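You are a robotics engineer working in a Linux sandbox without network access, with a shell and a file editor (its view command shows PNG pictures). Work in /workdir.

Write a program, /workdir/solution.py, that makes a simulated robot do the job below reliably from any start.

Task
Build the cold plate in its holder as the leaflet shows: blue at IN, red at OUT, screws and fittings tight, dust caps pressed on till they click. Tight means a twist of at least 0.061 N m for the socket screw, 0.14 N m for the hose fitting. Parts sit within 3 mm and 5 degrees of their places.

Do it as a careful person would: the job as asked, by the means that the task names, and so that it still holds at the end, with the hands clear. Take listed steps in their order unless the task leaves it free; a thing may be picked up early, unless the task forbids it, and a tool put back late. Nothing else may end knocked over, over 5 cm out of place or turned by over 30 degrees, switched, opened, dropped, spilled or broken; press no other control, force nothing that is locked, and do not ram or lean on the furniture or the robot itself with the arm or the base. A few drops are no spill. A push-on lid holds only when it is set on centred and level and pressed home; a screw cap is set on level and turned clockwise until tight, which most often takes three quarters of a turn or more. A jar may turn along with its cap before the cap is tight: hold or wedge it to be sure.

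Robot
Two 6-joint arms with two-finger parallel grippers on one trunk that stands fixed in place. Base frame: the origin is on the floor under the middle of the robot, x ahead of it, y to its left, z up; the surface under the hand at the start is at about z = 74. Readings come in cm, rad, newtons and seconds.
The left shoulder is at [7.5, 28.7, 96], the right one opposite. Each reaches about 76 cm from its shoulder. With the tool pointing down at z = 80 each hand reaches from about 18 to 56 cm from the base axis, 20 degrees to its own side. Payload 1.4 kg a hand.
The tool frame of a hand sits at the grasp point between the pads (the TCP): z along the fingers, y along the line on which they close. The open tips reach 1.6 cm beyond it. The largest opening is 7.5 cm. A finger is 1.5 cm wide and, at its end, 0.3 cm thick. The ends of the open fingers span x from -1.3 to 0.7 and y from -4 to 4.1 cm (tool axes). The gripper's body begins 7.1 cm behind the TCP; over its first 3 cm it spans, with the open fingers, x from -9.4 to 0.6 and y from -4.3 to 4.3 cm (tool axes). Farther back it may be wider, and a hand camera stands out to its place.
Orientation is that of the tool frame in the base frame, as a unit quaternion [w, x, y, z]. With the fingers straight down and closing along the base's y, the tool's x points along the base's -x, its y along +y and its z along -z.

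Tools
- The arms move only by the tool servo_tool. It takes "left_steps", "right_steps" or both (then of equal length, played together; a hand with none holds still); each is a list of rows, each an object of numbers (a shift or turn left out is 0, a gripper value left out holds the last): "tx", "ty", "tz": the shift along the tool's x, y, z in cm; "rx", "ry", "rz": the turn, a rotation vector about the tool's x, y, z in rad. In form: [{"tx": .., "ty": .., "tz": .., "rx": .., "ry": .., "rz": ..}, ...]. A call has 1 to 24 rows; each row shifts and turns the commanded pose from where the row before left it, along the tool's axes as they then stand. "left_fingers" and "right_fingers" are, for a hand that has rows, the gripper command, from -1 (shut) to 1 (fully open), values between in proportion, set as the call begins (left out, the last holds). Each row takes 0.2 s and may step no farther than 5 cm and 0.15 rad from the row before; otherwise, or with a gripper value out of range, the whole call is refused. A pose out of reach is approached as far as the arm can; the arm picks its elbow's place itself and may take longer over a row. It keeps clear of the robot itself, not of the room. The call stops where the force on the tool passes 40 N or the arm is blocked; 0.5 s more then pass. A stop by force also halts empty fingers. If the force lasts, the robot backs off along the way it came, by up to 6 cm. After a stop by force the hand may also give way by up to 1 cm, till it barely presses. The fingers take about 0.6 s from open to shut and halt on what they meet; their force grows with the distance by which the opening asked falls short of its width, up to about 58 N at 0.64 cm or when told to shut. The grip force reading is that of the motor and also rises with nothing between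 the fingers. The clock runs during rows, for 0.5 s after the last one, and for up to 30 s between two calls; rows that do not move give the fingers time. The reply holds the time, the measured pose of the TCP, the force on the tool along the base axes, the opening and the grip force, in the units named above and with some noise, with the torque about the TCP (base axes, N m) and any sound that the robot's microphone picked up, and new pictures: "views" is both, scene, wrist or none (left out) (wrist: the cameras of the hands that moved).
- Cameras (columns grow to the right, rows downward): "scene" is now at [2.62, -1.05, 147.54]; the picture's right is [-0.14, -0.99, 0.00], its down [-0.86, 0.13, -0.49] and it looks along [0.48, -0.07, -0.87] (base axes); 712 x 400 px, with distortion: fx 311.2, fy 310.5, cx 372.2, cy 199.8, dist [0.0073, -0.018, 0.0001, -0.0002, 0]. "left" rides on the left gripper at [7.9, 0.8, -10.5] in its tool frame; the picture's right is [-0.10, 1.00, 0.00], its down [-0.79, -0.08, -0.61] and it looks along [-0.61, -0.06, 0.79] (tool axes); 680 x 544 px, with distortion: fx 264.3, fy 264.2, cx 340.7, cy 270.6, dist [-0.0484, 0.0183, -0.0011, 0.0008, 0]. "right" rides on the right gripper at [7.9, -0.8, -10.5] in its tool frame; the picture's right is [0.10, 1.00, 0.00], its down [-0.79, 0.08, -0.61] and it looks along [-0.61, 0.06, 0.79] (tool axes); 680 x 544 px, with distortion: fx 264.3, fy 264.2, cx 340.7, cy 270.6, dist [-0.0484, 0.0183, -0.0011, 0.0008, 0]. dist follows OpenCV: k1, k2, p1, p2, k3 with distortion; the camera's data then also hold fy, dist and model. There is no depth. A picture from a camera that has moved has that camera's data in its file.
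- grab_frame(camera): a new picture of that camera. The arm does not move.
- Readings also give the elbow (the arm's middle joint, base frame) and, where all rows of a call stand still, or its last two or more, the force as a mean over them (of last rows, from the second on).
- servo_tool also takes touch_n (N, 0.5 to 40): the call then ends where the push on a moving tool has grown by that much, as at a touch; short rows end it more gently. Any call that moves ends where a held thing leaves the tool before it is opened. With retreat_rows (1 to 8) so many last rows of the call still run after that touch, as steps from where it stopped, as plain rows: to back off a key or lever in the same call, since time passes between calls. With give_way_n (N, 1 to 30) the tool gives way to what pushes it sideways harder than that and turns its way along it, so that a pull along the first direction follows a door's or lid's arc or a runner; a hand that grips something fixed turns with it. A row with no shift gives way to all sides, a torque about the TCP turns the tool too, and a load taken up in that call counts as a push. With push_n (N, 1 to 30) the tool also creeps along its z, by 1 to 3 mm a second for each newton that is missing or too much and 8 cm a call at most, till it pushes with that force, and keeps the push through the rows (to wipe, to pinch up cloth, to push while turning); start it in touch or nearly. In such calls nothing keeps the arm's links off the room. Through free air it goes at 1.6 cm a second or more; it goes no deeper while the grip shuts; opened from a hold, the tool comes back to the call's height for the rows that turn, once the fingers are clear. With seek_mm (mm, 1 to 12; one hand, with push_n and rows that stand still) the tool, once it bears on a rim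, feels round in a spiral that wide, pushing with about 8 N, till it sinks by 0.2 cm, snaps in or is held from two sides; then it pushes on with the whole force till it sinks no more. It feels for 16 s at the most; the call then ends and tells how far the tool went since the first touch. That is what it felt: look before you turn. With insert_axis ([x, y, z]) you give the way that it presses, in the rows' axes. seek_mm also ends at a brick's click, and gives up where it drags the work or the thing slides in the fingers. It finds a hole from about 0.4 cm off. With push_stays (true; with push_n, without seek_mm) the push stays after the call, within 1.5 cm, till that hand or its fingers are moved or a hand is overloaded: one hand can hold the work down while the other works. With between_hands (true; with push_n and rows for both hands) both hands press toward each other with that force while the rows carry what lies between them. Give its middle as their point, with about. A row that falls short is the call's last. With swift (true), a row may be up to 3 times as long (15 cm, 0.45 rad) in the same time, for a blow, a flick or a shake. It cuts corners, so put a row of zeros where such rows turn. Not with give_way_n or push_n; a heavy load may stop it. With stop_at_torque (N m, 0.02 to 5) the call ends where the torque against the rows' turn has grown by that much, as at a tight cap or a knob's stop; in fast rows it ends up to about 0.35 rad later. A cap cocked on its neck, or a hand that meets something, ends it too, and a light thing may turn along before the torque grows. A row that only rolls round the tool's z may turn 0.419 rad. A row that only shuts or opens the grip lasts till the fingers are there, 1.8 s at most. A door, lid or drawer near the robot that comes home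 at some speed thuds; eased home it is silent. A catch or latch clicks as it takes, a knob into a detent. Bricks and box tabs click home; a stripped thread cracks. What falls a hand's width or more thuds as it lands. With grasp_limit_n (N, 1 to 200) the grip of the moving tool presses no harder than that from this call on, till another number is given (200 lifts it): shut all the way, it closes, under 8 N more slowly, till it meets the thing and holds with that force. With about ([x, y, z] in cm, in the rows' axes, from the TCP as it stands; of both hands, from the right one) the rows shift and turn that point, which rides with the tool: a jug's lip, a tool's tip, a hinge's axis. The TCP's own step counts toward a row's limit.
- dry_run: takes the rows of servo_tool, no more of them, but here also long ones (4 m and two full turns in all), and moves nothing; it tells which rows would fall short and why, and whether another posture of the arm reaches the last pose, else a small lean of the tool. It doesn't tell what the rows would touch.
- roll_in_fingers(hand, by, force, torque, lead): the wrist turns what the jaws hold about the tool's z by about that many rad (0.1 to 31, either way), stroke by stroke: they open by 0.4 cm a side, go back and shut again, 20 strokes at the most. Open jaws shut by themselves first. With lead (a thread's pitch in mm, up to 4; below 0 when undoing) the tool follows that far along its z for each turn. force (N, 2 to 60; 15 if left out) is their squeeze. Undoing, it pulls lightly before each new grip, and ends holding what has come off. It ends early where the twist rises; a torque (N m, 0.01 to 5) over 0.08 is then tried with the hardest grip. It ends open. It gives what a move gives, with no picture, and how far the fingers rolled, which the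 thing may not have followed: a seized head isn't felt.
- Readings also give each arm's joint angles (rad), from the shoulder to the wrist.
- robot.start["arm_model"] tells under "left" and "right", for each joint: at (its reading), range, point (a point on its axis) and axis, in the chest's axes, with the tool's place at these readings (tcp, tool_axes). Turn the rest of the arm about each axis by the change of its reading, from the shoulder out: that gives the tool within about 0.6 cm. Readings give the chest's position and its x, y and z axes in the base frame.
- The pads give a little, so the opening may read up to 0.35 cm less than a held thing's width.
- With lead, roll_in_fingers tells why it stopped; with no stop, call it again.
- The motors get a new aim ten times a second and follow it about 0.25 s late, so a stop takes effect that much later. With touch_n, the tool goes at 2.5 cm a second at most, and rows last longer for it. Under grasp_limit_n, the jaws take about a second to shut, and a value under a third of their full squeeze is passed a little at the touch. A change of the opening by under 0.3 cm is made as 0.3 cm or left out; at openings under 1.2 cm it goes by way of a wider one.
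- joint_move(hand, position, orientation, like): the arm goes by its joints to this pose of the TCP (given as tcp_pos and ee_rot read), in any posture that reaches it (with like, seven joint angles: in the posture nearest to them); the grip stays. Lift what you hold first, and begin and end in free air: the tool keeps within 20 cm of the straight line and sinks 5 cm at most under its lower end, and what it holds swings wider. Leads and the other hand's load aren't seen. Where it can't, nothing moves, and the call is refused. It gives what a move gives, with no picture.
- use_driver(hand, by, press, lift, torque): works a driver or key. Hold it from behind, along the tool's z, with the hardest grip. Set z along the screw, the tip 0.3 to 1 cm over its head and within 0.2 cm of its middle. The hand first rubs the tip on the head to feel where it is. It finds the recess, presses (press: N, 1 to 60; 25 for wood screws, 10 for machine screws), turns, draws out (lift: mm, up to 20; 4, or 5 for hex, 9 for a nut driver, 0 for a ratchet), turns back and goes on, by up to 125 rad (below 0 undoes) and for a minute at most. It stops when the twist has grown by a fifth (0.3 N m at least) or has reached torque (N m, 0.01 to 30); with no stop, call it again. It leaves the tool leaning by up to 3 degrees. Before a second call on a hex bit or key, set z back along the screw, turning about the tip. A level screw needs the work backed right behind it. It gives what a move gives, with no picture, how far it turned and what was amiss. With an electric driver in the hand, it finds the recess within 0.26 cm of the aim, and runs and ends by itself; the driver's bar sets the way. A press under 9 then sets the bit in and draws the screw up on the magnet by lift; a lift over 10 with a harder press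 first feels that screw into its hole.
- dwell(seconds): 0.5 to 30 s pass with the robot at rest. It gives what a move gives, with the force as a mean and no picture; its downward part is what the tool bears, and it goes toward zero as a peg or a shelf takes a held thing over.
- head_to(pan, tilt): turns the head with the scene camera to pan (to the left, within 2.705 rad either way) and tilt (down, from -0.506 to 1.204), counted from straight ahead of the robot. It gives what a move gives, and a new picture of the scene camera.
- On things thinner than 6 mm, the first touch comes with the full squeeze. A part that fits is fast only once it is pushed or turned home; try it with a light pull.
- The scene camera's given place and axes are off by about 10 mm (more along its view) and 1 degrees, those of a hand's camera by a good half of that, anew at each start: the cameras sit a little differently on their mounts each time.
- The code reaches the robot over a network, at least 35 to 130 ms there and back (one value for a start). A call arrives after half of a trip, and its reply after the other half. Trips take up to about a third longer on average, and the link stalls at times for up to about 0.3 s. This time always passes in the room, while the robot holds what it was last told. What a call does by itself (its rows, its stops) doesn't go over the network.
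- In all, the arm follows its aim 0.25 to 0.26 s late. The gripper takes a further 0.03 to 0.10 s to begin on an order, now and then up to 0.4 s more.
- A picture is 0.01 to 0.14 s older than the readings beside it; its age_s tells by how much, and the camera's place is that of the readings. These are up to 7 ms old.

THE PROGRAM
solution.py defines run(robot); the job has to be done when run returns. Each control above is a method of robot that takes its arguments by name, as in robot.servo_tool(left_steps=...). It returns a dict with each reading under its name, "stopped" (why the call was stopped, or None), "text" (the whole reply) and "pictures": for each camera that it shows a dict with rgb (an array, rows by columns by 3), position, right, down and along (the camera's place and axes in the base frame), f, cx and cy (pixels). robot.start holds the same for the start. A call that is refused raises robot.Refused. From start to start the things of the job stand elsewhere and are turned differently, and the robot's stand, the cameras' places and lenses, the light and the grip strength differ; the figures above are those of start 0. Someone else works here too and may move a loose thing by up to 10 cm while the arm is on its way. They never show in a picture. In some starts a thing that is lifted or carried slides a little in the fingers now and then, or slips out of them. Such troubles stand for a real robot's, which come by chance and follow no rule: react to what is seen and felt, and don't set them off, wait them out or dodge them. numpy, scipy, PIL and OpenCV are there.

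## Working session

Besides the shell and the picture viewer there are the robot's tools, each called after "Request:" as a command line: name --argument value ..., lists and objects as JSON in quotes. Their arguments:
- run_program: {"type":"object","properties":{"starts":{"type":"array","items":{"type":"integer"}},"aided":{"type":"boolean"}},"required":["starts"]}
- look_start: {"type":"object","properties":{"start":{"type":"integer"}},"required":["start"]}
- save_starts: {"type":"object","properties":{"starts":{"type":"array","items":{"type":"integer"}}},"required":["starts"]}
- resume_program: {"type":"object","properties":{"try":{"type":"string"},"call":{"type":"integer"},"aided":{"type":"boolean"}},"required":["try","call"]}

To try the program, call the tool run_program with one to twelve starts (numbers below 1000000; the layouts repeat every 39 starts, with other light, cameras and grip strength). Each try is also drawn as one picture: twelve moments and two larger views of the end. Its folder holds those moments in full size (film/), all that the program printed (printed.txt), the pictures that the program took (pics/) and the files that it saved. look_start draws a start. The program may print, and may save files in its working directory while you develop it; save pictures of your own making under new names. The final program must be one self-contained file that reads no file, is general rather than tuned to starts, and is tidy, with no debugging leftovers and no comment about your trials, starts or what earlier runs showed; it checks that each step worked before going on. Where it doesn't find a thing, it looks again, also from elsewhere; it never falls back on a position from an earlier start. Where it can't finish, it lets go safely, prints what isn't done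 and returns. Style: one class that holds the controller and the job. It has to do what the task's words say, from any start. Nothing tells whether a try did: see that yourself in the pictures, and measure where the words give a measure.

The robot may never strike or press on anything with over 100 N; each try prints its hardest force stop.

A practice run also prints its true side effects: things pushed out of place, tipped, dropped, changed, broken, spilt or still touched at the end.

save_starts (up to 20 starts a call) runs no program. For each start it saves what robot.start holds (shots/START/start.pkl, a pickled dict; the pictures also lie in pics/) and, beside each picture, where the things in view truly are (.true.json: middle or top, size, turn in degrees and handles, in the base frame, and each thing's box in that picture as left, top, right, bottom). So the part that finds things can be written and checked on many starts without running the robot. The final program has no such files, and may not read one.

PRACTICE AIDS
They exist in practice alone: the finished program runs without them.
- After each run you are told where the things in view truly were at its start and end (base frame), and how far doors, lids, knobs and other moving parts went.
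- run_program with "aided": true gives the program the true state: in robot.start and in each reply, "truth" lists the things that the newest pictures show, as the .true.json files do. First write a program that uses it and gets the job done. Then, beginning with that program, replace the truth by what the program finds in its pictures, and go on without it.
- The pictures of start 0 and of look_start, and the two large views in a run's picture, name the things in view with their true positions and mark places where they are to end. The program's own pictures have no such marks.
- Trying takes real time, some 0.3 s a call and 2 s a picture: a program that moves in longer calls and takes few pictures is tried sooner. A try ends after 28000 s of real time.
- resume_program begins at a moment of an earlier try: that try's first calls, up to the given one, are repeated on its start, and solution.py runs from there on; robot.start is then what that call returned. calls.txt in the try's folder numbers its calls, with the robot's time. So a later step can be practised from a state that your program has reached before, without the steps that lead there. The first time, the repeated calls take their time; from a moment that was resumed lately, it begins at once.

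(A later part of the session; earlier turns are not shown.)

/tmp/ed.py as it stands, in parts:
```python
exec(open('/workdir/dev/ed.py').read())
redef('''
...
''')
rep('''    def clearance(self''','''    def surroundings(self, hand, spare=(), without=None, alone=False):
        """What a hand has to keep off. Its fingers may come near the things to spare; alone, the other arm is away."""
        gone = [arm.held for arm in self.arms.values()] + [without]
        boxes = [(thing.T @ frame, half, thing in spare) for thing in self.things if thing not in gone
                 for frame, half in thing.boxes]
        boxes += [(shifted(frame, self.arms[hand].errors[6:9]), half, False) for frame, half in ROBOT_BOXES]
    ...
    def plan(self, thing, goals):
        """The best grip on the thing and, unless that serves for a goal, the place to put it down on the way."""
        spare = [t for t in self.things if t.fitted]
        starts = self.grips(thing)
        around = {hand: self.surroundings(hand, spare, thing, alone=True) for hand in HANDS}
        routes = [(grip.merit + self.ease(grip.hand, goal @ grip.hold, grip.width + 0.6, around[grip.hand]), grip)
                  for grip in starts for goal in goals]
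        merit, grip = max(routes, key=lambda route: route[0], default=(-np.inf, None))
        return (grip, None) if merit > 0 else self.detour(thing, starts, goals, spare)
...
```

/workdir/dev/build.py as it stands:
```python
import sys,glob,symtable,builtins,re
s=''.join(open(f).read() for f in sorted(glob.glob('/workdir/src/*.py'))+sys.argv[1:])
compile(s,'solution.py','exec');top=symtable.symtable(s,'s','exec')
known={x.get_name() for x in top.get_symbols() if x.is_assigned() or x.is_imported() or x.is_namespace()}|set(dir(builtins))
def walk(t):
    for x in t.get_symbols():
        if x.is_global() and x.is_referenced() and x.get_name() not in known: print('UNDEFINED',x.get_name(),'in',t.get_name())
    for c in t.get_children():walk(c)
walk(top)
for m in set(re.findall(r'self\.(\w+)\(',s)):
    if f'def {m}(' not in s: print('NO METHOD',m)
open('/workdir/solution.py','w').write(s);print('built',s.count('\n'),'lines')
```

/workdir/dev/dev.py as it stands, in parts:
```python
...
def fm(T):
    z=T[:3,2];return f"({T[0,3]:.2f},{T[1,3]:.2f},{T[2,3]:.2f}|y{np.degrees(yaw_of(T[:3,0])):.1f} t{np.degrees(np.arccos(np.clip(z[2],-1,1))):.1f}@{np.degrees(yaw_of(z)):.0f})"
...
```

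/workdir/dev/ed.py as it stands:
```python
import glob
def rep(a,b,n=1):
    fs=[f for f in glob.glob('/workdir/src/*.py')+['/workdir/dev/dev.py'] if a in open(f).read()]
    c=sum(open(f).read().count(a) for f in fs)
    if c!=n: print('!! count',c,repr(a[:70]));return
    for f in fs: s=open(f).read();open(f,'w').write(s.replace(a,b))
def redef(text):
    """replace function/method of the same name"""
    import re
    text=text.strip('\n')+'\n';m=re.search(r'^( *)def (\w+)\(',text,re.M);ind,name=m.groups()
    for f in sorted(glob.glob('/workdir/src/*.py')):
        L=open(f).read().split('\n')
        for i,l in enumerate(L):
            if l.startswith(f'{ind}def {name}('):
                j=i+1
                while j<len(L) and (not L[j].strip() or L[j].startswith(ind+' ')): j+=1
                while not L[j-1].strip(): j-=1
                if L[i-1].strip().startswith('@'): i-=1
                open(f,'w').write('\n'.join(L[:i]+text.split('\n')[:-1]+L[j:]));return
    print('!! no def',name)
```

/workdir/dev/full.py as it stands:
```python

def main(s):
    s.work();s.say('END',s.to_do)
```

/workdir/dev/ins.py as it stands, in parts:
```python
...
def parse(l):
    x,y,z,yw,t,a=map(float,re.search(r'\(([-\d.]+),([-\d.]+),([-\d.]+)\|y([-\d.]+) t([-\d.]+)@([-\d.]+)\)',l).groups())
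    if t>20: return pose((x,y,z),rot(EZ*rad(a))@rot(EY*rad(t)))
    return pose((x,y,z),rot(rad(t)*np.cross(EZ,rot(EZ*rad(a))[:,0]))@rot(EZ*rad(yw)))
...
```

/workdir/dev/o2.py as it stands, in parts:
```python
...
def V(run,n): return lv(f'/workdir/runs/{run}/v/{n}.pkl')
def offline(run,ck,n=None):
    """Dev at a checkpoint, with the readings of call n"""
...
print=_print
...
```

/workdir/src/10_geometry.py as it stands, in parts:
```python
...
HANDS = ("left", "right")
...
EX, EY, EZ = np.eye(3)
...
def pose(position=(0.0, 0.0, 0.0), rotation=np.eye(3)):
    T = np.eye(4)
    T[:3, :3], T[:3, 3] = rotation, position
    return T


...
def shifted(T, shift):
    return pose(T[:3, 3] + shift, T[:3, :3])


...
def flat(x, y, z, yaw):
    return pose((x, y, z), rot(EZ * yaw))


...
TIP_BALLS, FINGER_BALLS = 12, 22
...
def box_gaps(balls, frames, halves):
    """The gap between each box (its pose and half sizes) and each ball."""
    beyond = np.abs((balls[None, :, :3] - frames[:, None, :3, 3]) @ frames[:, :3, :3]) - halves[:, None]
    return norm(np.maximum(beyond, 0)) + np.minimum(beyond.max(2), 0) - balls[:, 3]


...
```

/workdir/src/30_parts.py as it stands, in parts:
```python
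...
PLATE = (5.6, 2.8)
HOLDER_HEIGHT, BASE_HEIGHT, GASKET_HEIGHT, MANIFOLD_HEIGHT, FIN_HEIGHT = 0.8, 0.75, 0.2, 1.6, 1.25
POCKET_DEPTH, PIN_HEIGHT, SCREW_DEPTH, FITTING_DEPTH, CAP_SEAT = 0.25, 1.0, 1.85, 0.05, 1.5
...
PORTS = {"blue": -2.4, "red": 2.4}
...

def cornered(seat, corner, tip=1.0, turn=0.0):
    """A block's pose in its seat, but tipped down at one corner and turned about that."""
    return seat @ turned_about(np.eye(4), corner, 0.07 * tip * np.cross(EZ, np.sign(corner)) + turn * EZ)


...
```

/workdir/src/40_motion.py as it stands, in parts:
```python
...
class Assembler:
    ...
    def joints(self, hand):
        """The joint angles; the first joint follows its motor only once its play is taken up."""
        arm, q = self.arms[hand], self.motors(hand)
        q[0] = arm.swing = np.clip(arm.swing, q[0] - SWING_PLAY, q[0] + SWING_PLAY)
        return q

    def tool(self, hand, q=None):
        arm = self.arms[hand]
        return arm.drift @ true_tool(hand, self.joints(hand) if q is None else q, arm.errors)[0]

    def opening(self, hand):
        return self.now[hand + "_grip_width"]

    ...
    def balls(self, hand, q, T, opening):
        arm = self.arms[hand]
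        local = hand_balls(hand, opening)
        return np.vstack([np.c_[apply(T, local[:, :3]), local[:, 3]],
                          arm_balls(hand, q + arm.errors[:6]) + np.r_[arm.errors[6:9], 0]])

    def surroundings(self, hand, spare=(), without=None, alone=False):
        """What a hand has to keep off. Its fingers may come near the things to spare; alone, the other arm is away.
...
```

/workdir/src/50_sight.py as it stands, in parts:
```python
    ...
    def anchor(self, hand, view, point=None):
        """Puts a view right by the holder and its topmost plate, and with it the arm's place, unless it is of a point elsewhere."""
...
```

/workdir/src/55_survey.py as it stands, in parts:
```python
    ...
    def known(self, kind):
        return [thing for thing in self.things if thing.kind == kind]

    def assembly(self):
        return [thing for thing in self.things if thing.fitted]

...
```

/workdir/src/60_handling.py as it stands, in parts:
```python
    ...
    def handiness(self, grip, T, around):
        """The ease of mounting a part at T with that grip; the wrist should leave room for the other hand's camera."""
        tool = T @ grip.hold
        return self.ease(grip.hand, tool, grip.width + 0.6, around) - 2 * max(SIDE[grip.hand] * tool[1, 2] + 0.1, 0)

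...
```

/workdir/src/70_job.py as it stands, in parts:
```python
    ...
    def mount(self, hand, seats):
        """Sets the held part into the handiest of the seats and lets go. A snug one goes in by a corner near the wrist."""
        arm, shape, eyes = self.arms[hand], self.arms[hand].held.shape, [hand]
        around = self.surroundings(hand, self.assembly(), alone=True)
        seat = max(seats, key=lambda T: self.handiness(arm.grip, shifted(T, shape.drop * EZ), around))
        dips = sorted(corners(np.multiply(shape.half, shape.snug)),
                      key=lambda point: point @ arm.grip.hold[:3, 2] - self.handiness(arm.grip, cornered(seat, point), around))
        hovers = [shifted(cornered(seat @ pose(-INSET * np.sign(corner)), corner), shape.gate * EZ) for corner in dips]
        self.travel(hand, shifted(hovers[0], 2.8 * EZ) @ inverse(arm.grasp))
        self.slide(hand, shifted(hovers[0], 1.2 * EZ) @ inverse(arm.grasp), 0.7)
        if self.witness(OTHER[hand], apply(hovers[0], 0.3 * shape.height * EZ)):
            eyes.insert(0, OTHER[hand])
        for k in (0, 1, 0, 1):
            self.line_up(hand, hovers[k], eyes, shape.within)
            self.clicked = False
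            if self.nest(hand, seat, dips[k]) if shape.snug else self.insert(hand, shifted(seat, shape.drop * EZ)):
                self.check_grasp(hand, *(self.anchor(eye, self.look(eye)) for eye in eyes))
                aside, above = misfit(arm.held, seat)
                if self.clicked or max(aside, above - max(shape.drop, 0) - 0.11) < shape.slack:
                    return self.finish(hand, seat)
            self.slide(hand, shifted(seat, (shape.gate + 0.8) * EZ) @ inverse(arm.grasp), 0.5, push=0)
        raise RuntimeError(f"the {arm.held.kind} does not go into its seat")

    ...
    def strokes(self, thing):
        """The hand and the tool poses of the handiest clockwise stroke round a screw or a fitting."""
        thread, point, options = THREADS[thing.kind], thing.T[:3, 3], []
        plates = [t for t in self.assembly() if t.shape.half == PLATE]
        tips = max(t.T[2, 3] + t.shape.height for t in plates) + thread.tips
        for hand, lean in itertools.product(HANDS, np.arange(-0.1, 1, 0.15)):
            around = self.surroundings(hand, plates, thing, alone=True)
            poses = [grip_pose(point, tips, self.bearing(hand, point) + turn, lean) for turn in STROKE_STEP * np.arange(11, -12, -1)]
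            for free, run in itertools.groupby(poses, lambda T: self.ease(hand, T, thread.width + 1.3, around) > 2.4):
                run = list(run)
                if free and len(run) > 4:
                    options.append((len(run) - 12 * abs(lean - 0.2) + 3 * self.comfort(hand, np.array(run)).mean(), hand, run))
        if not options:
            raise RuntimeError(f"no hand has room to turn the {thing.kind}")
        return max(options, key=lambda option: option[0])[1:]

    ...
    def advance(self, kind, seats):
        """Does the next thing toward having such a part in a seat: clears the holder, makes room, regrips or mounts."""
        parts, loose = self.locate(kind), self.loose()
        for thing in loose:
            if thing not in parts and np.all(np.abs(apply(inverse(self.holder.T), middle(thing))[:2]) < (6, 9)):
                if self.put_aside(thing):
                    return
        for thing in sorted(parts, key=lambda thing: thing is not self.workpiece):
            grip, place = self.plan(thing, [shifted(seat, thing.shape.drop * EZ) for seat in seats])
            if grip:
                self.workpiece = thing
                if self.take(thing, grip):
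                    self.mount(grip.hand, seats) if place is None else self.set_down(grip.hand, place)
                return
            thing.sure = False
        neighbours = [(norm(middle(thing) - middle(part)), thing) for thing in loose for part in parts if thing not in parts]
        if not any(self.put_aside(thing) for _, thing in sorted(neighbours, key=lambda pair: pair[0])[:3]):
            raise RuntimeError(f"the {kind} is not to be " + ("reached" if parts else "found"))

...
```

View /tmp/a.png

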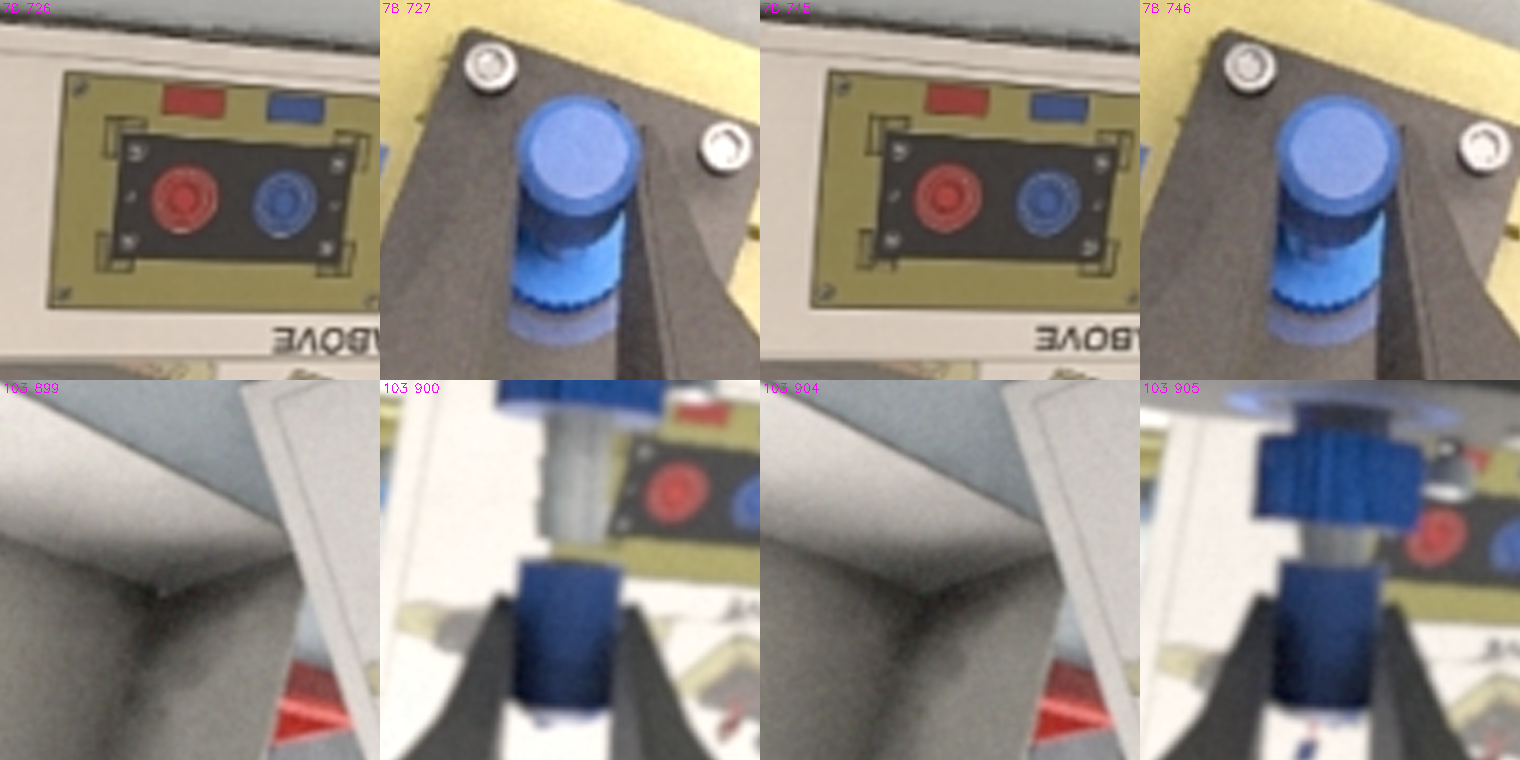

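```bash
cd /workdir && grep -n "FINGER_BALLS\|TIP_BALLS" src/*.py | cut -c1-170; sed -n '/^def hand_balls/,/^def box_gaps/p' src/10_geometry.py; cat > /tmp/t4.py <<'E'
exec(open('/workdir/dev/o2.py').read())
s=offline('044_start78',689,730);h='right';s.anchor(h,V('044_start78',727))
b=s.balls(h,s.joints(h),s.tool(h),s.opening(h));print(fm(s.tool(h)))
for t in s.assembly():
    g=box_gaps(b,np.array([t.T@f for f,_ in t.boxes]),np.array([x for _,x in t.boxes])).min(0);print(t.kind,round(g.min(),2),g.argmin())
E
python /tmp/t4.py
```

```text
src/10_geometry.py:172:TIP_BALLS, FINGER_BALLS = 12, 22
src/40_motion.py:172:            balls = np.vstack([balls, balls[FINGER_BALLS:] - (0, 0, 2.5, 0)])
src/40_motion.py:182:        gaps[around.spared, :FINGER_BALLS] = np.inf
src/40_motion.py:184:        return min(gaps.min(), between.min(initial=99) - 2.5, (balls[TIP_BALLS:, 2] - balls[TIP_BALLS:, 3]).min() - TABLE)
src/50_sight.py:53:        radii, barred = around.balls[:, 3] + np.where(np.arange(len(around.balls)) < FINGER_BALLS, 0.1, 0.8), []
def hand_balls(hand, opening):
    """Balls (x, y, z, radius) in the tool frame that outline the gripper; the fingers come first."""
    finger = ((0.57, 0.0, 1.55, 0), (0.57, 0.28, 1.55, 0), (-0.6, 0.0, 1.55, 0), (-0.6, 0.28, 1.55, 0),
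              (0.32, 0.25, 0.5, 0.25), (-1.55, 0.25, 0, 0.25), (0.2, 0.4, -0.6, 0.37), (0.1, 0.5, -1.7, 0.47),
              (-0.2, 0.85, -3.2, 0.77), (-0.5, 1.2, -4.7, 1.07), (-2.85, 0.4, -1.6, 0.35), (-4.4, 0.6, -3.4, 0.45),
              (-6.6, 0.7, -5.1, 0.8), (-8.2, 1.0, -6.6, 1.7))
    balls = [(x, s * (opening / 2 + y), z, r) for x, y, z, r in finger for s in (1, -1)]
    balls += [(x, y, -8.6, 1.7) for x in (-7.9, -4.4, -0.9) for y in (-3.2, 0, 3.2)]
    balls += [(-4.4, 0, z, 3.6) for z in (-12, -16.6)]
    balls += [(x, y + 0.8 * SIDE[hand], z, 0.6) for y in (-1.7, 0, 1.7)
              for x, z in ((9.3, -10.7), (9.3, -12.8), (6.8, -11.6), (3.5, -11.5))]
    return np.array(balls)


def arm_balls(hand, q):
    """Balls in the base frame that outline the wrist's motors, the forearm and the elbow."""
    points, axes, _, frames = arm_chain(hand, q)
    outward = SIDE[hand] * axes[4]
    centres = [points[4] + 3.5 * outward, points[4] + 7.5 * outward, points[3] + 4 * outward]
    centres += [points[3] - back * frames[3][:, 0] for back in (0, 4.5, 9, 13.5, 18.5)] + [points[2]]
    return np.c_[centres, [4.0] * 7 + [5.5] * 2]


def box_gaps(balls, frames, halves):
(50.02,-1.38,82.09|y103.9 t128.9@103)
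holder 3.31 26
gasket 3.27 26
base 3.14 25
fin 3.76 25
fin 4.08 11
blue fitting 0.24 4
screw 1.57 24
screw 3.3 7
screw 2.67 25
manifold 2.02 26
screw 3.13 6
red fitting 0.24 21
```

```bash
cd /workdir && cat > /tmp/e.py <<'E'
exec(open('/workdir/dev/ed.py').read())
rep("TIP_BALLS, FINGER_BALLS = 12, 22","TIP_BALLS, FINGER_BALLS = 14, 26")
rep("""              (0.32, 0.25, 0.5, 0.25), (-1.55, 0.25, 0, 0.25), (0.2, 0.4, -0.6, 0.37), (0.1, 0.5, -1.7, 0.47),
              (-0.2, 0.85, -3.2, 0.77), (-0.5, 1.2, -4.7, 1.07), (-2.85, 0.4, -1.6, 0.35), (-4.4, 0.6, -3.4, 0.45),
              (-6.6, 0.7, -5.1, 0.8), (-8.2, 1.0, -6.6, 1.7))""","""              (0.32, 0.25, 0.5, 0.25), (-1.0, 0.17, 0.8, 0.17), (-1.55, 0.25, 0, 0.25), (0.2, 0.4, -0.6, 0.37),
              (0.1, 0.5, -1.7, 0.47), (-0.2, 0.85, -3.2, 0.77), (-0.5, 1.2, -4.7, 1.07), (-2.2, 0.3, -0.8, 0.3),
              (-2.85, 0.4, -1.6, 0.35), (-3.65, 0.5, -2.5, 0.4), (-4.4, 0.6, -3.4, 0.45), (-5.5, 0.65, -4.2, 0.6),
              (-6.6, 0.7, -5.1, 0.8), (-8.2, 1.0, -6.6, 1.7))""")
rep('''def surroundings(self, hand, spare=(), without=None, alone=False):
        """What a hand has to keep off. Its fingers may come near the things to spare; alone, the other arm is away.
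''','''def surroundings(self, hand, close=False, without=None, alone=False):
        """What a hand has to keep off. In close work its fingers may come near the plates; alone, the other arm is away.
''')
rep("boxes = [(thing.T @ frame, half, thing in spare) for thing in self.things if thing not in gone\n                 for frame, half in thing.boxes]","boxes = [(thing.T @ frame, half, close and thing.fitted and not thing.shape.profile)\n                 for thing in self.things if thing not in gone for frame, half in thing.boxes]")
rep("self.surroundings(hand, self.assembly(), alone=True)","self.surroundings(hand, close=True, alone=True)",2)
rep("self.surroundings(hand, spare, thing, alone=True) for hand in HANDS}\n                           for spare in (() if thing.shape.profile else self.assembly(), self.assembly()))","self.surroundings(hand, close, thing, alone=True) for hand in HANDS}\n                           for close in (not thing.shape.profile, True))")
rep("around = self.surroundings(hand, plates, thing, alone=True)","around = self.surroundings(hand, True, thing, alone=True)")
rep("""        plates = [t for t in self.assembly() if t.shape.half == PLATE]
        tips = max(t.T[2, 3] + t.shape.height for t in plates) + thread.tips""","""        tips = self.known("manifold")[0].T[2, 3] + MANIFOLD_HEIGHT + thread.tips""")
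rep("self.handiness(arm.grip, shifted(T, shape.drop * EZ), around))","self.handiness(arm.grip, handover(shape, T), around))")
rep("[shifted(seat, thing.shape.drop * EZ) for seat in seats]","[handover(thing.shape, seat) for seat in seats]")
rep('def cornered(','''def handover(shape, seat):
    """The pose in which the fingers part with a thing that is meant for that seat."""
    return seat if shape.press else shifted(seat, shape.drop * EZ)


def cornered(''')
E
python /tmp/e.py; grep -n "spared" src/*.py | cut -c1-160
cat > /tmp/t4.py <<'E'
exec(open('/workdir/dev/o2.py').read())
for run in ('044_start78','044_start103','044_start106','044_start107'):
  ck=[int(l[1:l.index(']')]) for l in open(f'/workdir/runs/{run}/o.txt') if 'CHECKPOINT red fitting' in l][0]
  s=offline(run,ck)
  for c in PORTS:
    t=s.known(c+' cap')[0];seat=s.known(c+' fitting')[0].T@pose((CAP_SEAT-.4)*EZ)
    g,p=s.plan(t,[seat@flat(0,0,0,2*math.pi*k/24) for k in range(24)]);print(run,c,g.hand,round(g.lean,2),round(g.merit,2),p is not None)
E
python /tmp/t4.py
```

```text
src/40_motion.py:168:        frames, halves, spared = map(np.array, zip(*boxes))
src/40_motion.py:173:        return SimpleNamespace(frames=frames, halves=halves, spared=spared, balls=balls[:0] if alone else balls)
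src/40_motion.py:182:        gaps[around.spared, :FINGER_BALLS] = np.inf
044_start78 blue right 0.73 6.9 False
044_start78 red right -0.37 6.79 True
044_start103 blue right -0.37 3.95 False
044_start103 red right 0.53 7.01 False
044_start106 blue right 0.73 6.9 True
044_start106 red right -0.37 6.96 False
044_start107 blue right 0.18 6.68 True
044_start107 red right 0.08 7.32 True
```

```bash
cd /workdir && python dev/build.py dev/dev.py dev/full.py && python -c "import ast;ast.parse(open('solution.py').read())"
```

```text
UNDEFINED CUR in misfit
UNDEFINED CUR in print
built 2006 lines
```

Request:
run_program --starts '[78,80,81,86,88,89,103,106,107,115,120,131]' --aided true

```text
start 78: the program ran to its end; ended at 2285 s after 1130 calls; force stops 0; side effects: cp lid is still touched; cp red is still touched; picture: runs/045_start78/film.png
truly, at the start (base frame, cm): copper base plate middle [48.0, 16.8, 74.9], turned 105.0 degrees; skived fin insert middle [33.9, 3.3, 74.6], turned -160.0 degrees; skived fin insert middle [57.3, 15.0, 74.6], turned 40.0 degrees; fibre gasket middle [36.5, 16.0, 75.8], turned -90.0 degrees; manifold block middle [50.6, 31.5, 74.8], turned -135.0 degrees; socket screw middle [32.5, -18.7, 74.3], turned 124.0 degrees; socket screw middle [30.7, -13.2, 74.3], turned -146.0 degrees; socket screw middle [31.4, -35.5, 74.3], turned -134.0 degrees; socket screw middle [34.0, -32.0, 74.3], turned -61.0 degrees; hose fitting middle [31.4, -7.5, 75.1], turned -97.0 degrees; dust cap middle [57.3, -12.4, 74.7], turned 34.0 degrees; hose fitting middle [52.5, -28.1, 75.1], turned -105.0 degrees; dust cap middle [48.1, -25.6, 74.7], turned 72.0 degrees; hex driver middle [45.1, -34.1, 80.9], turned -90.0 degrees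; cold plate leaflet middle [73.4, 22.7, 87.3], turned -95.0 degrees
truly, at the end (base frame, cm): copper base plate middle [48.5, -2.0, 75.7], turned 90.0 degrees; fibre gasket middle [48.5, -2.0, 75.7], turned -91.0 degrees; manifold block middle [48.5, -2.0, 76.6], turned -91.0 degrees; socket screw middle [50.5, 2.8, 76.5], turned 93.0 degrees; socket screw middle [46.5, -6.8, 76.6], turned 162.0 degrees; socket screw middle [50.5, -6.8, 76.6], turned -35.0 degrees; socket screw middle [46.5, 2.8, 76.5], turned 114.0 degrees; hose fitting middle [48.5, 0.4, 78.5], turned -61.0 degrees; dust cap middle [57.3, -12.4, 74.7], turned 34.0 degrees; hose fitting middle [48.5, -4.4, 78.9], turned 41.0 degrees; dust cap middle [48.1, -25.6, 74.7], turned 72.0 degrees; hex driver middle [45.1, -34.1, 80.9], turned -90.0 degrees; fansink leaflet middle [70.6, -25.0, 87.3], turned 90.0 degrees; cold plate leaflet middle [73.4, 22.7, 87.3], turned -95.0 degrees

start 80: the program ran to its end; ended at 2976 s after 1464 calls; force stops 0; side effects: none; picture: runs/045_start80/film.png
truly, at the start (base frame, cm): copper base plate middle [42.0, 26.3, 74.9], turned 132.0 degrees; skived fin insert middle [31.1, 7.6, 74.6], turned 50.0 degrees; skived fin insert middle [45.7, -19.4, 74.6], turned -176.0 degrees; fibre gasket middle [31.5, 26.0, 75.8], turned -90.0 degrees; manifold block middle [31.0, 42.3, 74.8], turned 34.0 degrees; socket screw middle [34.1, 0.0, 74.3], turned 169.0 degrees; socket screw middle [25.6, 9.3, 74.3], turned 48.0 degrees; socket screw middle [27.5, 1.8, 74.3], turned -169.0 degrees; socket screw middle [41.4, -17.5, 74.3], turned -174.0 degrees; hose fitting middle [38.5, -7.6, 76.3], turned -90.0 degrees; dust cap middle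 [61.4, 10.2, 74.7], turned 97.0 degrees; hose fitting middle [42.3, -9.4, 75.1], turned 132.0 degrees; dust cap middle [50.2, -9.7, 74.7], turned -48.0 degrees; hex driver middle [40.1, -24.1, 80.9], turned -90.0 degrees; cold plate leaflet middle [64.3, 35.9, 87.3], turned -84.0 degrees
truly, at the end (base frame, cm): copper base plate middle [43.5, 8.0, 75.7], turned 90.0 degrees; fibre gasket middle [43.5, 8.0, 75.7], turned -90.0 degrees; manifold block middle [43.5, 8.0, 76.6], turned -90.0 degrees; socket screw middle [41.5, 12.8, 76.5], turned 109.0 degrees; socket screw middle [41.5, 3.2, 76.5], turned 64.0 degrees; hose fitting middle [43.5, 10.4, 78.5], turned -44.0 degrees; dust cap middle [61.4, 10.2, 74.7], turned 97.0 degrees; hose fitting middle [43.5, 5.6, 78.5], turned -65.0 degrees; dust cap middle [33.7, -0.1, 74.7], turned 104.0 degrees; hex driver middle [40.1, -24.1, 80.9], turned -90.0 degrees; cold plate leaflet middle [64.3, 35.9, 87.3], turned -84.0 degrees

start 81: the program ran to its end; ended at 2936 s after 1288 calls; force stops 0; side effects: cp blue is still touched; picture: runs/045_start81/film.png
truly, at the start (base frame, cm): copper base plate middle [38.7, 14.1, 74.9], turned -55.0 degrees; skived fin insert middle [28.0, 6.3, 74.6], turned 164.0 degrees; skived fin insert middle [42.4, -15.9, 74.6], turned 111.0 degrees; fibre gasket middle [26.5, 16.0, 75.8], turned -90.0 degrees; manifold block middle [29.0, 31.5, 74.8], turned 53.0 degrees; socket screw middle [21.3, -4.8, 74.3], turned -173.0 degrees; socket screw middle [29.7, -28.6, 74.3], turned 148.0 degrees; socket screw middle [28.3, -21.7, 74.3], turned -95.0 degrees; socket screw middle [26.1, -27.1, 74.6], turned -75.0 degrees; hose fitting middle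 [26.5, -2.7, 75.1], turned 154.0 degrees; dust cap middle [49.5, 3.8, 74.7], turned 71.0 degrees; hose fitting middle [45.7, -23.9, 75.1], turned -72.0 degrees; dust cap middle [38.3, -25.7, 75.0], turned -106.0 degrees; hex driver middle [35.1, -34.1, 80.9], turned -90.0 degrees; cold plate leaflet middle [58.6, 28.9, 87.3], turned -98.0 degrees; fansink leaflet middle [60.6, -25.0, 87.3], turned 90.0 degrees
truly, at the end (base frame, cm): copper base plate middle [38.5, -2.0, 75.7], turned -90.0 degrees; skived fin insert middle [38.5, -4.2, 76.0], turned -90.0 degrees; fibre gasket middle [38.5, -2.0, 75.7], turned -90.0 degrees; manifold block middle [38.5, -2.0, 76.6], turned -90.0 degrees; socket screw middle [40.5, -6.8, 76.5], turned -57.0 degrees; socket screw middle [36.5, -6.8, 76.5], turned 66.0 degrees; socket screw middle [36.5, 2.8, 76.5], turned 180.0 degrees; socket screw middle [40.5, 2.8, 76.5], turned 4.0 degrees; hose fitting middle [38.5, 0.4, 78.7], turned -123.0 degrees; dust cap middle [49.5, 3.8, 74.7], turned 71.0 degrees; hose fitting middle [45.7, -23.9, 75.1], turned -72.0 degrees; dust cap middle [38.3, -25.7, 75.0], turned -106.0 degrees; hex driver middle [35.1, -34.1, 80.9], turned -90.0 degrees; fansink leaflet middle [60.6, -25.0, 87.3], turned 90.0 degrees; cold plate leaflet middle [58.6, 28.9, 87.3], turned -98.0 degrees

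start 86: the program ran to its end; ended at 2229 s after 1161 calls; force stops 0; side effects: cp lid is still touched; picture: runs/045_start86/film.png
truly, at the start (base frame, cm): copper base plate middle [50.7, 30.4, 74.9], turned -98.0 degrees; skived fin insert middle [40.9, 43.5, 74.6], turned -27.0 degrees; skived fin insert middle [47.0, 16.9, 74.6], turned 69.0 degrees; fibre gasket middle [41.5, 26.0, 75.8], turned -90.0 degrees; manifold block middle [52.4, 47.2, 74.8], turned -88.0 degrees; socket screw middle [48.3, -8.0, 75.7], turned 18.0 degrees; socket screw middle [40.3, 12.6, 74.3], turned -170.0 degrees; socket screw middle [40.5, -11.5, 75.7], turned -90.0 degrees; socket screw middle [45.2, -22.8, 74.3], turned -157.0 degrees; hose fitting middle [41.4, 5.9, 75.1], turned -20.0 degrees; dust cap middle [61.5, 4.9, 74.7], turned -122.0 degrees; hose fitting middle [55.7, -13.1, 75.1], turned 156.0 degrees; dust cap middle [54.0, -7.3, 74.7], turned 116.0 degrees; hex driver middle [50.1, -24.1, 80.9], turned -90.0 degrees; cold plate leaflet middle [72.3, 30.8, 87.3], turned -86.0 degrees
truly, at the end (base frame, cm): copper base plate middle [53.5, 8.0, 75.7], turned 90.0 degrees; fibre gasket middle [53.5, 8.0, 75.7], turned -90.0 degrees; manifold block middle [53.5, 8.0, 76.6], turned -90.0 degrees; socket screw middle [51.5, 12.8, 76.5], turned -59.0 degrees; socket screw middle [55.5, 3.2, 76.5], turned 38.0 degrees; socket screw middle [51.5, 3.2, 76.5], turned -157.0 degrees; hose fitting middle [53.5, 10.4, 78.5], turned 46.0 degrees; dust cap middle [61.5, 4.9, 74.7], turned -122.0 degrees; hose fitting middle [53.5, 5.6, 78.6], turned 149.0 degrees; dust cap middle [54.0, -7.3, 74.7], turned 116.0 degrees; hex driver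 middle [50.1, -24.1, 80.9], turned -90.0 degrees; fansink leaflet middle [75.6, -15.0, 87.3], turned 90.0 degrees; cold plate leaflet middle [72.3, 30.8, 87.3], turned -86.0 degrees

start 88: the program ran to its end; ended at 1793 s after 1049 calls; force stops 0; side effects: none; picture: runs/045_start88/film.png
truly, at the start (base frame, cm): copper base plate middle [51.3, 24.8, 74.9], turned -86.0 degrees; skived fin insert middle [35.7, 21.1, 74.6], turned -29.0 degrees; skived fin insert middle [63.4, 10.3, 74.6], turned -150.0 degrees; fibre gasket middle [41.5, 21.0, 75.8], turned -90.0 degrees; manifold block middle [60.2, 25.9, 74.8], turned 88.0 degrees; socket screw middle [38.1, 2.0, 74.3], turned -111.0 degrees; socket screw middle [44.6, 1.9, 74.3], turned 40.0 degrees; socket screw middle [43.1, -16.2, 74.3], turned -124.0 degrees; socket screw middle [44.2, -6.1, 74.3], turned -140.0 degrees; hose fitting middle [54.5, 4.6, 75.9], turned -65.0 degrees; dust cap middle [59.8, -14.0, 74.7], turned -9.0 degrees; hose fitting middle [56.4, -24.5, 75.1], turned -122.0 degrees; dust cap middle [52.8, -13.5, 74.7], turned -69.0 degrees; hex driver middle [50.1, -29.1, 80.9], turned -90.0 degrees
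truly, at the end (base frame, cm): copper base plate middle [53.5, 3.0, 75.7], turned -90.0 degrees; skived fin insert middle [53.5, 5.1, 75.9], turned -90.0 degrees; manifold block middle [53.5, 3.0, 76.6], turned -90.0 degrees; socket screw middle [51.5, 7.8, 76.9], turned -101.0 degrees; socket screw middle [61.4, 9.0, 74.3], turned -46.0 degrees; hose fitting middle [36.7, -2.6, 75.1], turned -1.0 degrees; dust cap middle [59.8, -14.0, 74.7], turned -9.0 degrees; hose fitting middle [63.3, -21.0, 75.1], turned -113.0 degrees; dust cap middle [52.8, -13.5, 74.7], turned -69.0 degrees; hex driver middle [50.1, -29.1, 80.9], turned -90.0 degrees

start 89: the program ran to its end; ended at 2342 s after 1260 calls; force stops 0; side effects: cp red is still touched; picture: runs/045_start89/film.png
truly, at the start (base frame, cm): copper base plate middle [51.7, 22.0, 74.9], turned 115.0 degrees; skived fin insert middle [65.4, 11.9, 74.6], turned 26.0 degrees; skived fin insert middle [42.8, 3.8, 74.6], turned 76.0 degrees; fibre gasket middle [41.5, 21.0, 75.8], turned -90.0 degrees; manifold block middle [48.9, 40.8, 74.8], turned 30.0 degrees; socket screw middle [37.5, -3.7, 74.3], turned -147.0 degrees; socket screw middle [37.8, 2.5, 74.3], turned -91.0 degrees; socket screw middle [35.2, -8.9, 74.3], turned -116.0 degrees; socket screw middle [35.9, -12.3, 74.3], turned -110.0 degrees; hose fitting middle [53.6, -3.8, 75.9], turned -14.0 degrees; dust cap middle [60.5, -9.2, 74.7], turned 117.0 degrees; hose fitting middle [48.5, -17.4, 76.3], turned -90.0 degrees; dust cap middle [54.2, -17.8, 74.7], turned -156.0 degrees; hex driver middle [50.1, -29.1, 80.9], turned -90.0 degrees
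truly, at the end (base frame, cm): copper base plate middle [53.5, 3.0, 75.7], turned 90.0 degrees; skived fin insert middle [53.5, 0.9, 76.0], turned 90.0 degrees; fibre gasket middle [53.5, 3.0, 75.7], turned -90.0 degrees; manifold block middle [53.5, 3.0, 76.6], turned -90.0 degrees; socket screw middle [51.5, 7.8, 76.5], turned -145.0 degrees; socket screw middle [51.5, -1.8, 76.5], turned 52.0 degrees; socket screw middle [55.5, -1.8, 76.5], turned 152.0 degrees; socket screw middle [55.5, 7.8, 76.5], turned 114.0 degrees; hose fitting middle [53.5, 5.4, 78.5], turned 165.0 degrees; dust cap middle [60.5, -9.2, 74.7], turned 117.0 degrees; hose fitting middle [36.2, -29.6, 75.1], turned -16.0 degrees; dust cap middle [54.2, -17.8, 74.7], turned -156.0 degrees; hex driver middle [50.1, -29.1, 80.9], turned -90.0 degrees; fansink leaflet middle [75.6, -20.0, 87.3], turned 90.0 degrees

start 103: the program ran to its end; ended at 1942 s after 1027 calls; force stops 0; side effects: none; picture: runs/045_start103/film.png
truly, at the start (base frame, cm): copper base plate middle [57.7, 15.3, 74.9], turned -137.0 degrees; skived fin insert middle [44.5, 31.1, 74.6], turned 90.0 degrees; skived fin insert middle [39.3, 2.2, 74.6], turned 87.0 degrees; fibre gasket middle [41.5, 16.0, 75.8], turned -90.0 degrees; manifold block middle [59.3, 29.1, 74.8], turned -96.0 degrees; socket screw middle [35.1, -23.0, 74.3], turned -123.0 degrees; socket screw middle [45.6, -11.6, 74.3], turned 143.0 degrees; socket screw middle [38.6, -31.2, 74.3], turned 54.0 degrees; socket screw middle [46.9, -34.0, 74.3], turned 117.0 degrees; hose fitting middle [51.9, -17.6, 75.1], turned 62.0 degrees; dust cap middle [62.0, -18.5, 74.7], turned -58.0 degrees; hose fitting middle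 [56.0, -29.7, 75.1], turned 43.0 degrees; dust cap middle [60.7, -12.9, 75.0], turned -103.0 degrees; hex driver middle [50.1, -34.1, 80.9], turned -90.0 degrees
truly, at the end (base frame, cm): copper base plate middle [53.5, -2.0, 75.7], turned 90.0 degrees; skived fin insert middle [53.6, -4.1, 75.9], turned 90.0 degrees; fibre gasket middle [53.6, -2.0, 75.7], turned -90.0 degrees; manifold block middle [53.5, -2.0, 76.6], turned -90.0 degrees; socket screw middle [55.5, -6.8, 76.5], turned -132.0 degrees; socket screw middle [51.5, -6.8, 76.5], turned -90.0 degrees; socket screw middle [55.5, 2.8, 76.5], turned 52.0 degrees; socket screw middle [51.5, 2.8, 76.5], turned -125.0 degrees; hose fitting middle [53.5, 0.4, 78.6], turned 112.0 degrees; dust cap middle [62.0, -18.5, 74.7], turned -58.0 degrees; hose fitting middle [56.0, -29.7, 75.1], turned 43.0 degrees; dust cap middle [60.7, -12.9, 75.0], turned -103.0 degrees; fansink leaflet middle [75.6, -25.0, 87.3], turned 90.0 degrees; cold plate leaflet middle [82.0, 21.9, 87.3], turned -93.0 degrees; hex driver middle [50.1, -34.1, 80.9], turned -90.0 degrees

start 106: the program ran to its end; ended at 1681 s after 975 calls; force stops 0; side effects: none; picture: runs/045_start106/film.png
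truly, at the start (base frame, cm): copper base plate middle [52.7, 25.5, 74.9], turned -89.0 degrees; skived fin insert middle [46.3, 31.9, 74.6], turned -102.0 degrees; skived fin insert middle [41.9, 5.2, 74.6], turned -114.0 degrees; fibre gasket middle [41.5, 21.0, 75.8], turned -90.0 degrees; manifold block middle [62.6, 25.7, 74.8], turned -77.0 degrees; socket screw middle [36.0, -4.2, 74.3], turned -105.0 degrees; socket screw middle [43.2, -11.3, 74.3], turned 55.0 degrees; socket screw middle [43.1, -13.9, 74.3], turned -146.0 degrees; socket screw middle [35.7, -20.7, 74.3], turned -159.0 degrees; hose fitting middle [52.3, -12.2, 75.1], turned 32.0 degrees; dust cap middle [61.6, -11.1, 74.7], turned -145.0 degrees; hose fitting middle [55.9, -18.0, 75.1], turned 38.0 degrees; dust cap middle [44.2, -27.8, 74.7], turned -87.0 degrees; hex driver middle [50.1, -29.1, 80.9], turned -90.0 degrees
truly, at the end (base frame, cm): copper base plate middle [53.5, 3.0, 75.7], turned -90.0 degrees; fibre gasket middle [53.5, 3.0, 75.7], turned -90.0 degrees; manifold block middle [53.5, 3.0, 76.6], turned -91.0 degrees; socket screw middle [55.5, -1.8, 76.5], turned -37.0 degrees; socket screw middle [51.5, -1.8, 76.7], turned 105.0 degrees; socket screw middle [51.5, 7.8, 76.5], turned -148.0 degrees; socket screw middle [55.5, 7.8, 76.9], turned -147.0 degrees; hose fitting middle [52.3, -12.2, 75.1], turned 32.0 degrees; dust cap middle [61.6, -11.1, 74.7], turned -145.0 degrees; hose fitting middle [55.9, -18.0, 75.1], turned 38.0 degrees; dust cap middle [44.2, -27.8, 74.7], turned -87.0 degrees; hex driver middle [50.1, -29.1, 80.9], turned -90.0 degrees

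start 107: the program ran to its end; ended at 2468 s after 1248 calls; force stops 0; side effects: cp lid is still touched; cp red is still touched; picture: runs/045_start107/film.png
truly, at the start (base frame, cm): copper base plate middle [40.3, 16.2, 74.9], turned 87.0 degrees; skived fin insert middle [49.6, 16.9, 74.6], turned -6.0 degrees; skived fin insert middle [31.0, 3.9, 74.6], turned 131.0 degrees; fibre gasket middle [31.5, 16.0, 75.8], turned -90.0 degrees; manifold block middle [43.9, 30.4, 74.8], turned -122.0 degrees; socket screw middle [29.7, -2.5, 74.3], turned 66.0 degrees; socket screw middle [29.1, -12.8, 74.6], turned 133.0 degrees; socket screw middle [30.5, -21.5, 75.7], turned -90.0 degrees; socket screw middle [44.8, -31.0, 74.3], turned -135.0 degrees; hose fitting middle [44.8, -7.9, 75.9], turned -48.0 degrees; dust cap middle [47.6, -24.2, 74.7], turned 47.0 degrees; hose fitting middle [48.8, -12.4, 75.1], turned -176.0 degrees; dust cap middle [45.2, -18.0, 74.7], turned -82.0 degrees; hex driver middle [40.1, -34.1, 80.9], turned -90.0 degrees; cold plate leaflet middle [68.7, 24.4, 87.3], turned -97.0 degrees; fansink leaflet middle [65.6, -25.0, 87.3], turned 90.0 degrees
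truly, at the end (base frame, cm): copper base plate middle [43.5, -2.0, 75.7], turned 90.0 degrees; fibre gasket middle [43.5, -2.0, 75.7], turned -90.0 degrees; manifold block middle [43.5, -2.0, 76.6], turned -90.0 degrees; socket screw middle [41.5, 2.8, 76.5], turned 127.0 degrees; socket screw middle [41.5, -6.8, 76.5], turned -171.0 degrees; socket screw middle [45.5, 2.8, 76.5], turned -59.0 degrees; socket screw middle [45.5, -6.8, 76.5], turned 167.0 degrees; hose fitting middle [43.5, 0.4, 78.5], turned -147.0 degrees; dust cap middle [47.6, -24.2, 74.7], turned 47.0 degrees; hose fitting middle [43.5, -4.4, 78.8], turned -39.0 degrees; dust cap middle [45.2, -18.0, 74.7], turned -82.0 degrees; hex driver middle [40.1, -34.1, 80.9], turned -90.0 degrees; fansink leaflet middle [65.6, -25.0, 87.3], turned 90.0 degrees; cold plate leaflet middle [68.7, 24.4, 87.3], turned -97.0 degrees

start 115: the program ran to its end; ended at 1921 s after 1098 calls; force stops 0; side effects: none; picture: runs/045_start115/film.png
truly, at the start (base frame, cm): copper base plate middle [57.9, 20.3, 74.9], turned -100.0 degrees; skived fin insert middle [35.6, -9.1, 74.6], turned -172.0 degrees; skived fin insert middle [48.8, 22.2, 74.6], turned -2.0 degrees; fibre gasket middle [41.5, 21.0, 75.8], turned -90.0 degrees; manifold block middle [50.3, 41.5, 74.8], turned 160.0 degrees; socket screw middle [42.7, 1.4, 74.3], turned -85.0 degrees; socket screw middle [53.0, -10.8, 74.3], turned -105.0 degrees; socket screw middle [35.3, -4.8, 74.3], turned -106.0 degrees; socket screw middle [53.7, -20.6, 74.3], turned -173.0 degrees; hose fitting middle [40.3, -3.7, 75.1], turned -124.0 degrees; dust cap middle [60.8, -8.5, 74.7], turned 93.0 degrees; hose fitting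 middle [61.3, -20.5, 75.1], turned -8.0 degrees; hex driver middle [50.1, -29.1, 80.9], turned -90.0 degrees; fansink leaflet middle [75.6, -20.0, 87.3], turned 90.0 degrees
truly, at the end (base frame, cm): copper base plate middle [53.5, 3.0, 75.7], turned 90.0 degrees; skived fin insert middle [53.5, 0.9, 75.9], turned 90.0 degrees; skived fin insert middle [53.5, 5.2, 75.9], turned 90.0 degrees; fibre gasket middle [53.5, 3.0, 75.7], turned -90.0 degrees; manifold block middle [53.5, 3.0, 76.6], turned -90.0 degrees; socket screw middle [55.5, -1.8, 76.5], turned 137.0 degrees; socket screw middle [55.5, 7.8, 76.9], turned 39.0 degrees; socket screw middle [51.5, 7.8, 76.5], turned 152.0 degrees; hose fitting middle [40.1, -3.6, 75.1], turned 146.0 degrees; dust cap middle [60.8, -8.5, 74.7], turned 93.0 degrees; hose fitting middle [61.3, -20.5, 75.1], turned -8.0 degrees; dust cap middle [57.7, -28.7, 74.7], turned 155.0 degrees; hex driver middle [50.1, -29.1, 80.9], turned -90.0 degrees

start 120: the program ran to its end; ended at 2731 s after 1208 calls; force stops 0; side effects: cp red is still touched; picture: runs/045_start120/film.png
truly, at the start (base frame, cm): copper base plate middle [38.7, 14.1, 74.9], turned -55.0 degrees; skived fin insert middle [28.0, 6.3, 74.6], turned 164.0 degrees; skived fin insert middle [42.4, -15.9, 74.6], turned 111.0 degrees; fibre gasket middle [26.5, 16.0, 75.8], turned -90.0 degrees; manifold block middle [29.0, 31.5, 74.8], turned 53.0 degrees; socket screw middle [21.3, -4.8, 74.3], turned -173.0 degrees; socket screw middle [29.7, -28.6, 74.3], turned 148.0 degrees; socket screw middle [28.3, -21.7, 74.3], turned -95.0 degrees; socket screw middle [26.1, -27.1, 74.6], turned -75.0 degrees; hose fitting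 middle [26.5, -2.7, 75.1], turned 154.0 degrees; dust cap middle [49.5, 3.8, 74.7], turned 71.0 degrees; hose fitting middle [45.7, -23.9, 75.1], turned -72.0 degrees; dust cap middle [38.3, -25.7, 75.0], turned -106.0 degrees; hex driver middle [35.1, -34.1, 80.9], turned -90.0 degrees; cold plate leaflet middle [58.6, 28.9, 87.3], turned -98.0 degrees; fansink leaflet middle [60.6, -25.0, 87.3], turned 90.0 degrees
truly, at the end (base frame, cm): copper base plate middle [38.5, -2.0, 75.7], turned -90.0 degrees; fibre gasket middle [38.5, -2.0, 75.7], turned -91.0 degrees; manifold block middle [38.5, -2.0, 76.6], turned -90.0 degrees; socket screw middle [40.5, -6.8, 76.5], turned 112.0 degrees; socket screw middle [36.5, -6.8, 76.5], turned -102.0 degrees; socket screw middle [36.5, 2.8, 76.5], turned 63.0 degrees; hose fitting middle [38.5, 0.4, 78.5], turned -75.0 degrees; dust cap middle [49.5, 3.8, 74.7], turned 71.0 degrees; hose fitting middle [38.5, -4.4, 78.8], turned 115.0 degrees; dust cap middle [38.3, -25.7, 75.0], turned -106.0 degrees; hex driver middle [35.1, -34.1, 80.9], turned -90.0 degrees; fansink leaflet middle [60.6, -25.0, 87.3], turned 90.0 degrees; cold plate leaflet middle [58.6, 28.9, 87.3], turned -98.0 degrees

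start 131: the program ran to its end; ended at 2258 s after 1079 calls; force stops 0; side effects: cp red is still touched; picture: runs/045_start131/film.png
truly, at the start (base frame, cm): copper base plate middle [42.7, 6.4, 74.9], turned 152.0 degrees; skived fin insert middle [32.5, -10.1, 74.6], turned -139.0 degrees; skived fin insert middle [34.0, -35.6, 74.6], turned 60.0 degrees; fibre gasket middle [31.5, 11.0, 75.8], turned -90.0 degrees; manifold block middle [41.7, 23.5, 74.8], turned -107.0 degrees; socket screw middle [34.9, -20.3, 74.3], turned 174.0 degrees; socket screw middle [28.3, -16.8, 74.3], turned 170.0 degrees; socket screw middle [42.4, -33.0, 74.3], turned 75.0 degrees; socket screw middle [25.8, -22.9, 74.3], turned -133.0 degrees; hose fitting middle [36.8, -18.4, 75.0], turned -29.0 degrees; dust cap middle [50.6, -20.0, 74.7], turned 97.0 degrees; hose fitting middle [45.8, -22.5, 75.1], turned -110.0 degrees; dust cap middle [47.9, -27.3, 74.7], turned 171.0 degrees; hex driver middle [40.1, -39.1, 80.9], turned -90.0 degrees; fansink leaflet middle [65.6, -30.0, 87.3], turned 90.0 degrees
truly, at the end (base frame, cm): copper base plate middle [43.5, -7.0, 75.7], turned 90.0 degrees; fibre gasket middle [43.5, -7.0, 75.7], turned -90.0 degrees; manifold block middle [43.5, -7.0, 76.6], turned -90.0 degrees; socket screw middle [41.5, -2.2, 76.5], turned 164.0 degrees; socket screw middle [45.5, -2.2, 76.6], turned -64.0 degrees; socket screw middle [45.5, -11.8, 76.6], turned -161.0 degrees; socket screw middle [41.5, -11.8, 76.5], turned -171.0 degrees; hose fitting middle [43.5, -4.6, 78.5], turned -75.0 degrees; dust cap middle [50.6, -20.0, 74.7], turned 97.0 degrees; hose fitting middle [43.5, -9.4, 78.5], turned -139.0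 degrees; dust cap middle [47.9, -27.3, 74.7], turned 171.0 degrees; hex driver middle [40.1, -39.1, 80.9], turned -90.0 degrees; fansink leaflet middle [65.6, -30.0, 87.3], turned 90.0 degrees; cold plate leaflet middle [71.1, 18.3, 87.3], turned -91.0 degrees
```

```bash
cd /workdir; python dev/sm.py 045 700
```

```text
78/0 1130c 5007s: sv110 B f f G [360 gasket does not go into its seat] G M> M S S-t523 S S S> S T23 T23 T23 T21 X914 X925 F T22 F>-t1053 F> F T23 CRASH1130 TimeoutError
80/2 1464c 5003s:? sv123 B f [173 fin does not line up with its seat] f [269 fin does not go into its seat] f f G M S-t513 S S> S S S T23 T23 T23 T23 F-t960 F T23 F T23 CNONE C> CNONE C> CNONE C> CNONE C> CNONE C> CNONE C> CNONE C> CNONE C> CNONE C> CNONE C> CNONE C> CNONE C> CRASH1464 TimeoutError
81/3 1288c 5003s:?? sv124 B f [253 fin does not go into its seat] f f G M S S>-t563 S> S S> S-t683 S S>-t729 S>-t740 S>-t754? sv769 S>-t775 S>-t804 S> S [894 screw does not line up with its seat] S T23 T23 T23 T23 F>-t1190 F> F T23 CRASH1288 TimeoutError
86/8 1161c 5005s: sv116 B f [236 fin does not go into its seat] f f G M S S S> S S T19 T23 T23 T23 F> F T23 F T22 CRASH1161 TimeoutError
88/10 1049c 2485s:??? sv120['red fitting'] F> B f-s311 f [398 fin does not go into its seat]-s411 f f G M> M S S> S S> S S-s860? sv878 S>-t884 S>-t890 S>-t898??? sv913['screw'] sv935 S>-t940 S>-t948??? sv963['screw'] sv985 S>-t987 S>-t1003? sv1015 S>-t1026 S>-t1032 S>-t1040 S>-t1048 [1048 because screw could not be mounted. Not do] FAIL
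89/11 1260c 5001s: sv112 F> B f [258 fin does not go into its seat] f f [413 fin does not go into its seat] f-t428? sv438 f G M S S S S> S T17 X882 T22 T21 T17 X1088 F T18 F X1209-t1211? sv1223 F> F-t1248 F CRASH1260 TimeoutError
103/25 1027c 5001s: sv110 B f f G M> M S S>-t400 S> S S S T20 T21 X726 X739 T23 T19 X871 [896 fingers have missed screw] T19 F> F T18 CRASH1027 TimeoutError
106/28 975c 4118s: sv108 B f [239 fin does not go into its seat] f f G M S S S>-t527 S> S S> S T16 X730 X745 X759 [761 screw does not come tight] T16 T23 T20 [924 fingers have missed screw] T20 [940 fingers have missed screw] T20 [956 fingers have missed screw] T20 [972 fingers have missed screw] [974 because step '_fa' keeps failing. Not done] FAIL
107/29 1248c 5002s: sv108 F> B f [245 fin does not go into its seat] f f [413 fin does not go into its seat] f-s476 f G M> M S S> S S> S S T23 T23 T23 T23 F T23 F T23 CRASH1248 TimeoutError
115/37 1098c 4054s: sv110 BNONE f> B> B X171 [171 base has slipped out of fingers] B f f-s342 f [430 fin does not go into its seat]-s459 f G M> M S> S S> S S S T17 T23 T19 T19 [1042 fingers have missed screw] T19 [1059 fingers have missed screw] T19 [1077 fingers have missed screw] T19 [1095 fingers have missed screw] [1097 because step '_fa' keeps failing. Not done] FAIL
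120/3 1208c 5009s:?? sv131 B f [256 fin does not go into its seat] f f G M S S> S S S>-t628 S> [648 right arm has no free way to [ 42.6 -38.4 ] S-t675 S T23 T23 T23 T23 F>-t955 F> F-t999 F> F T23 F>-t1138 F> F T23 CRASH1208 TimeoutError
131/14 1079c 5005s: sv110 B f f G M S> S S S> S [477 screw does not line up with its seat] S S T23 T23 T23 T23 F>-t844 F> F T23 F [992 red fitting does not line up with its seat] F T23 CRASH1079 TimeoutError
```

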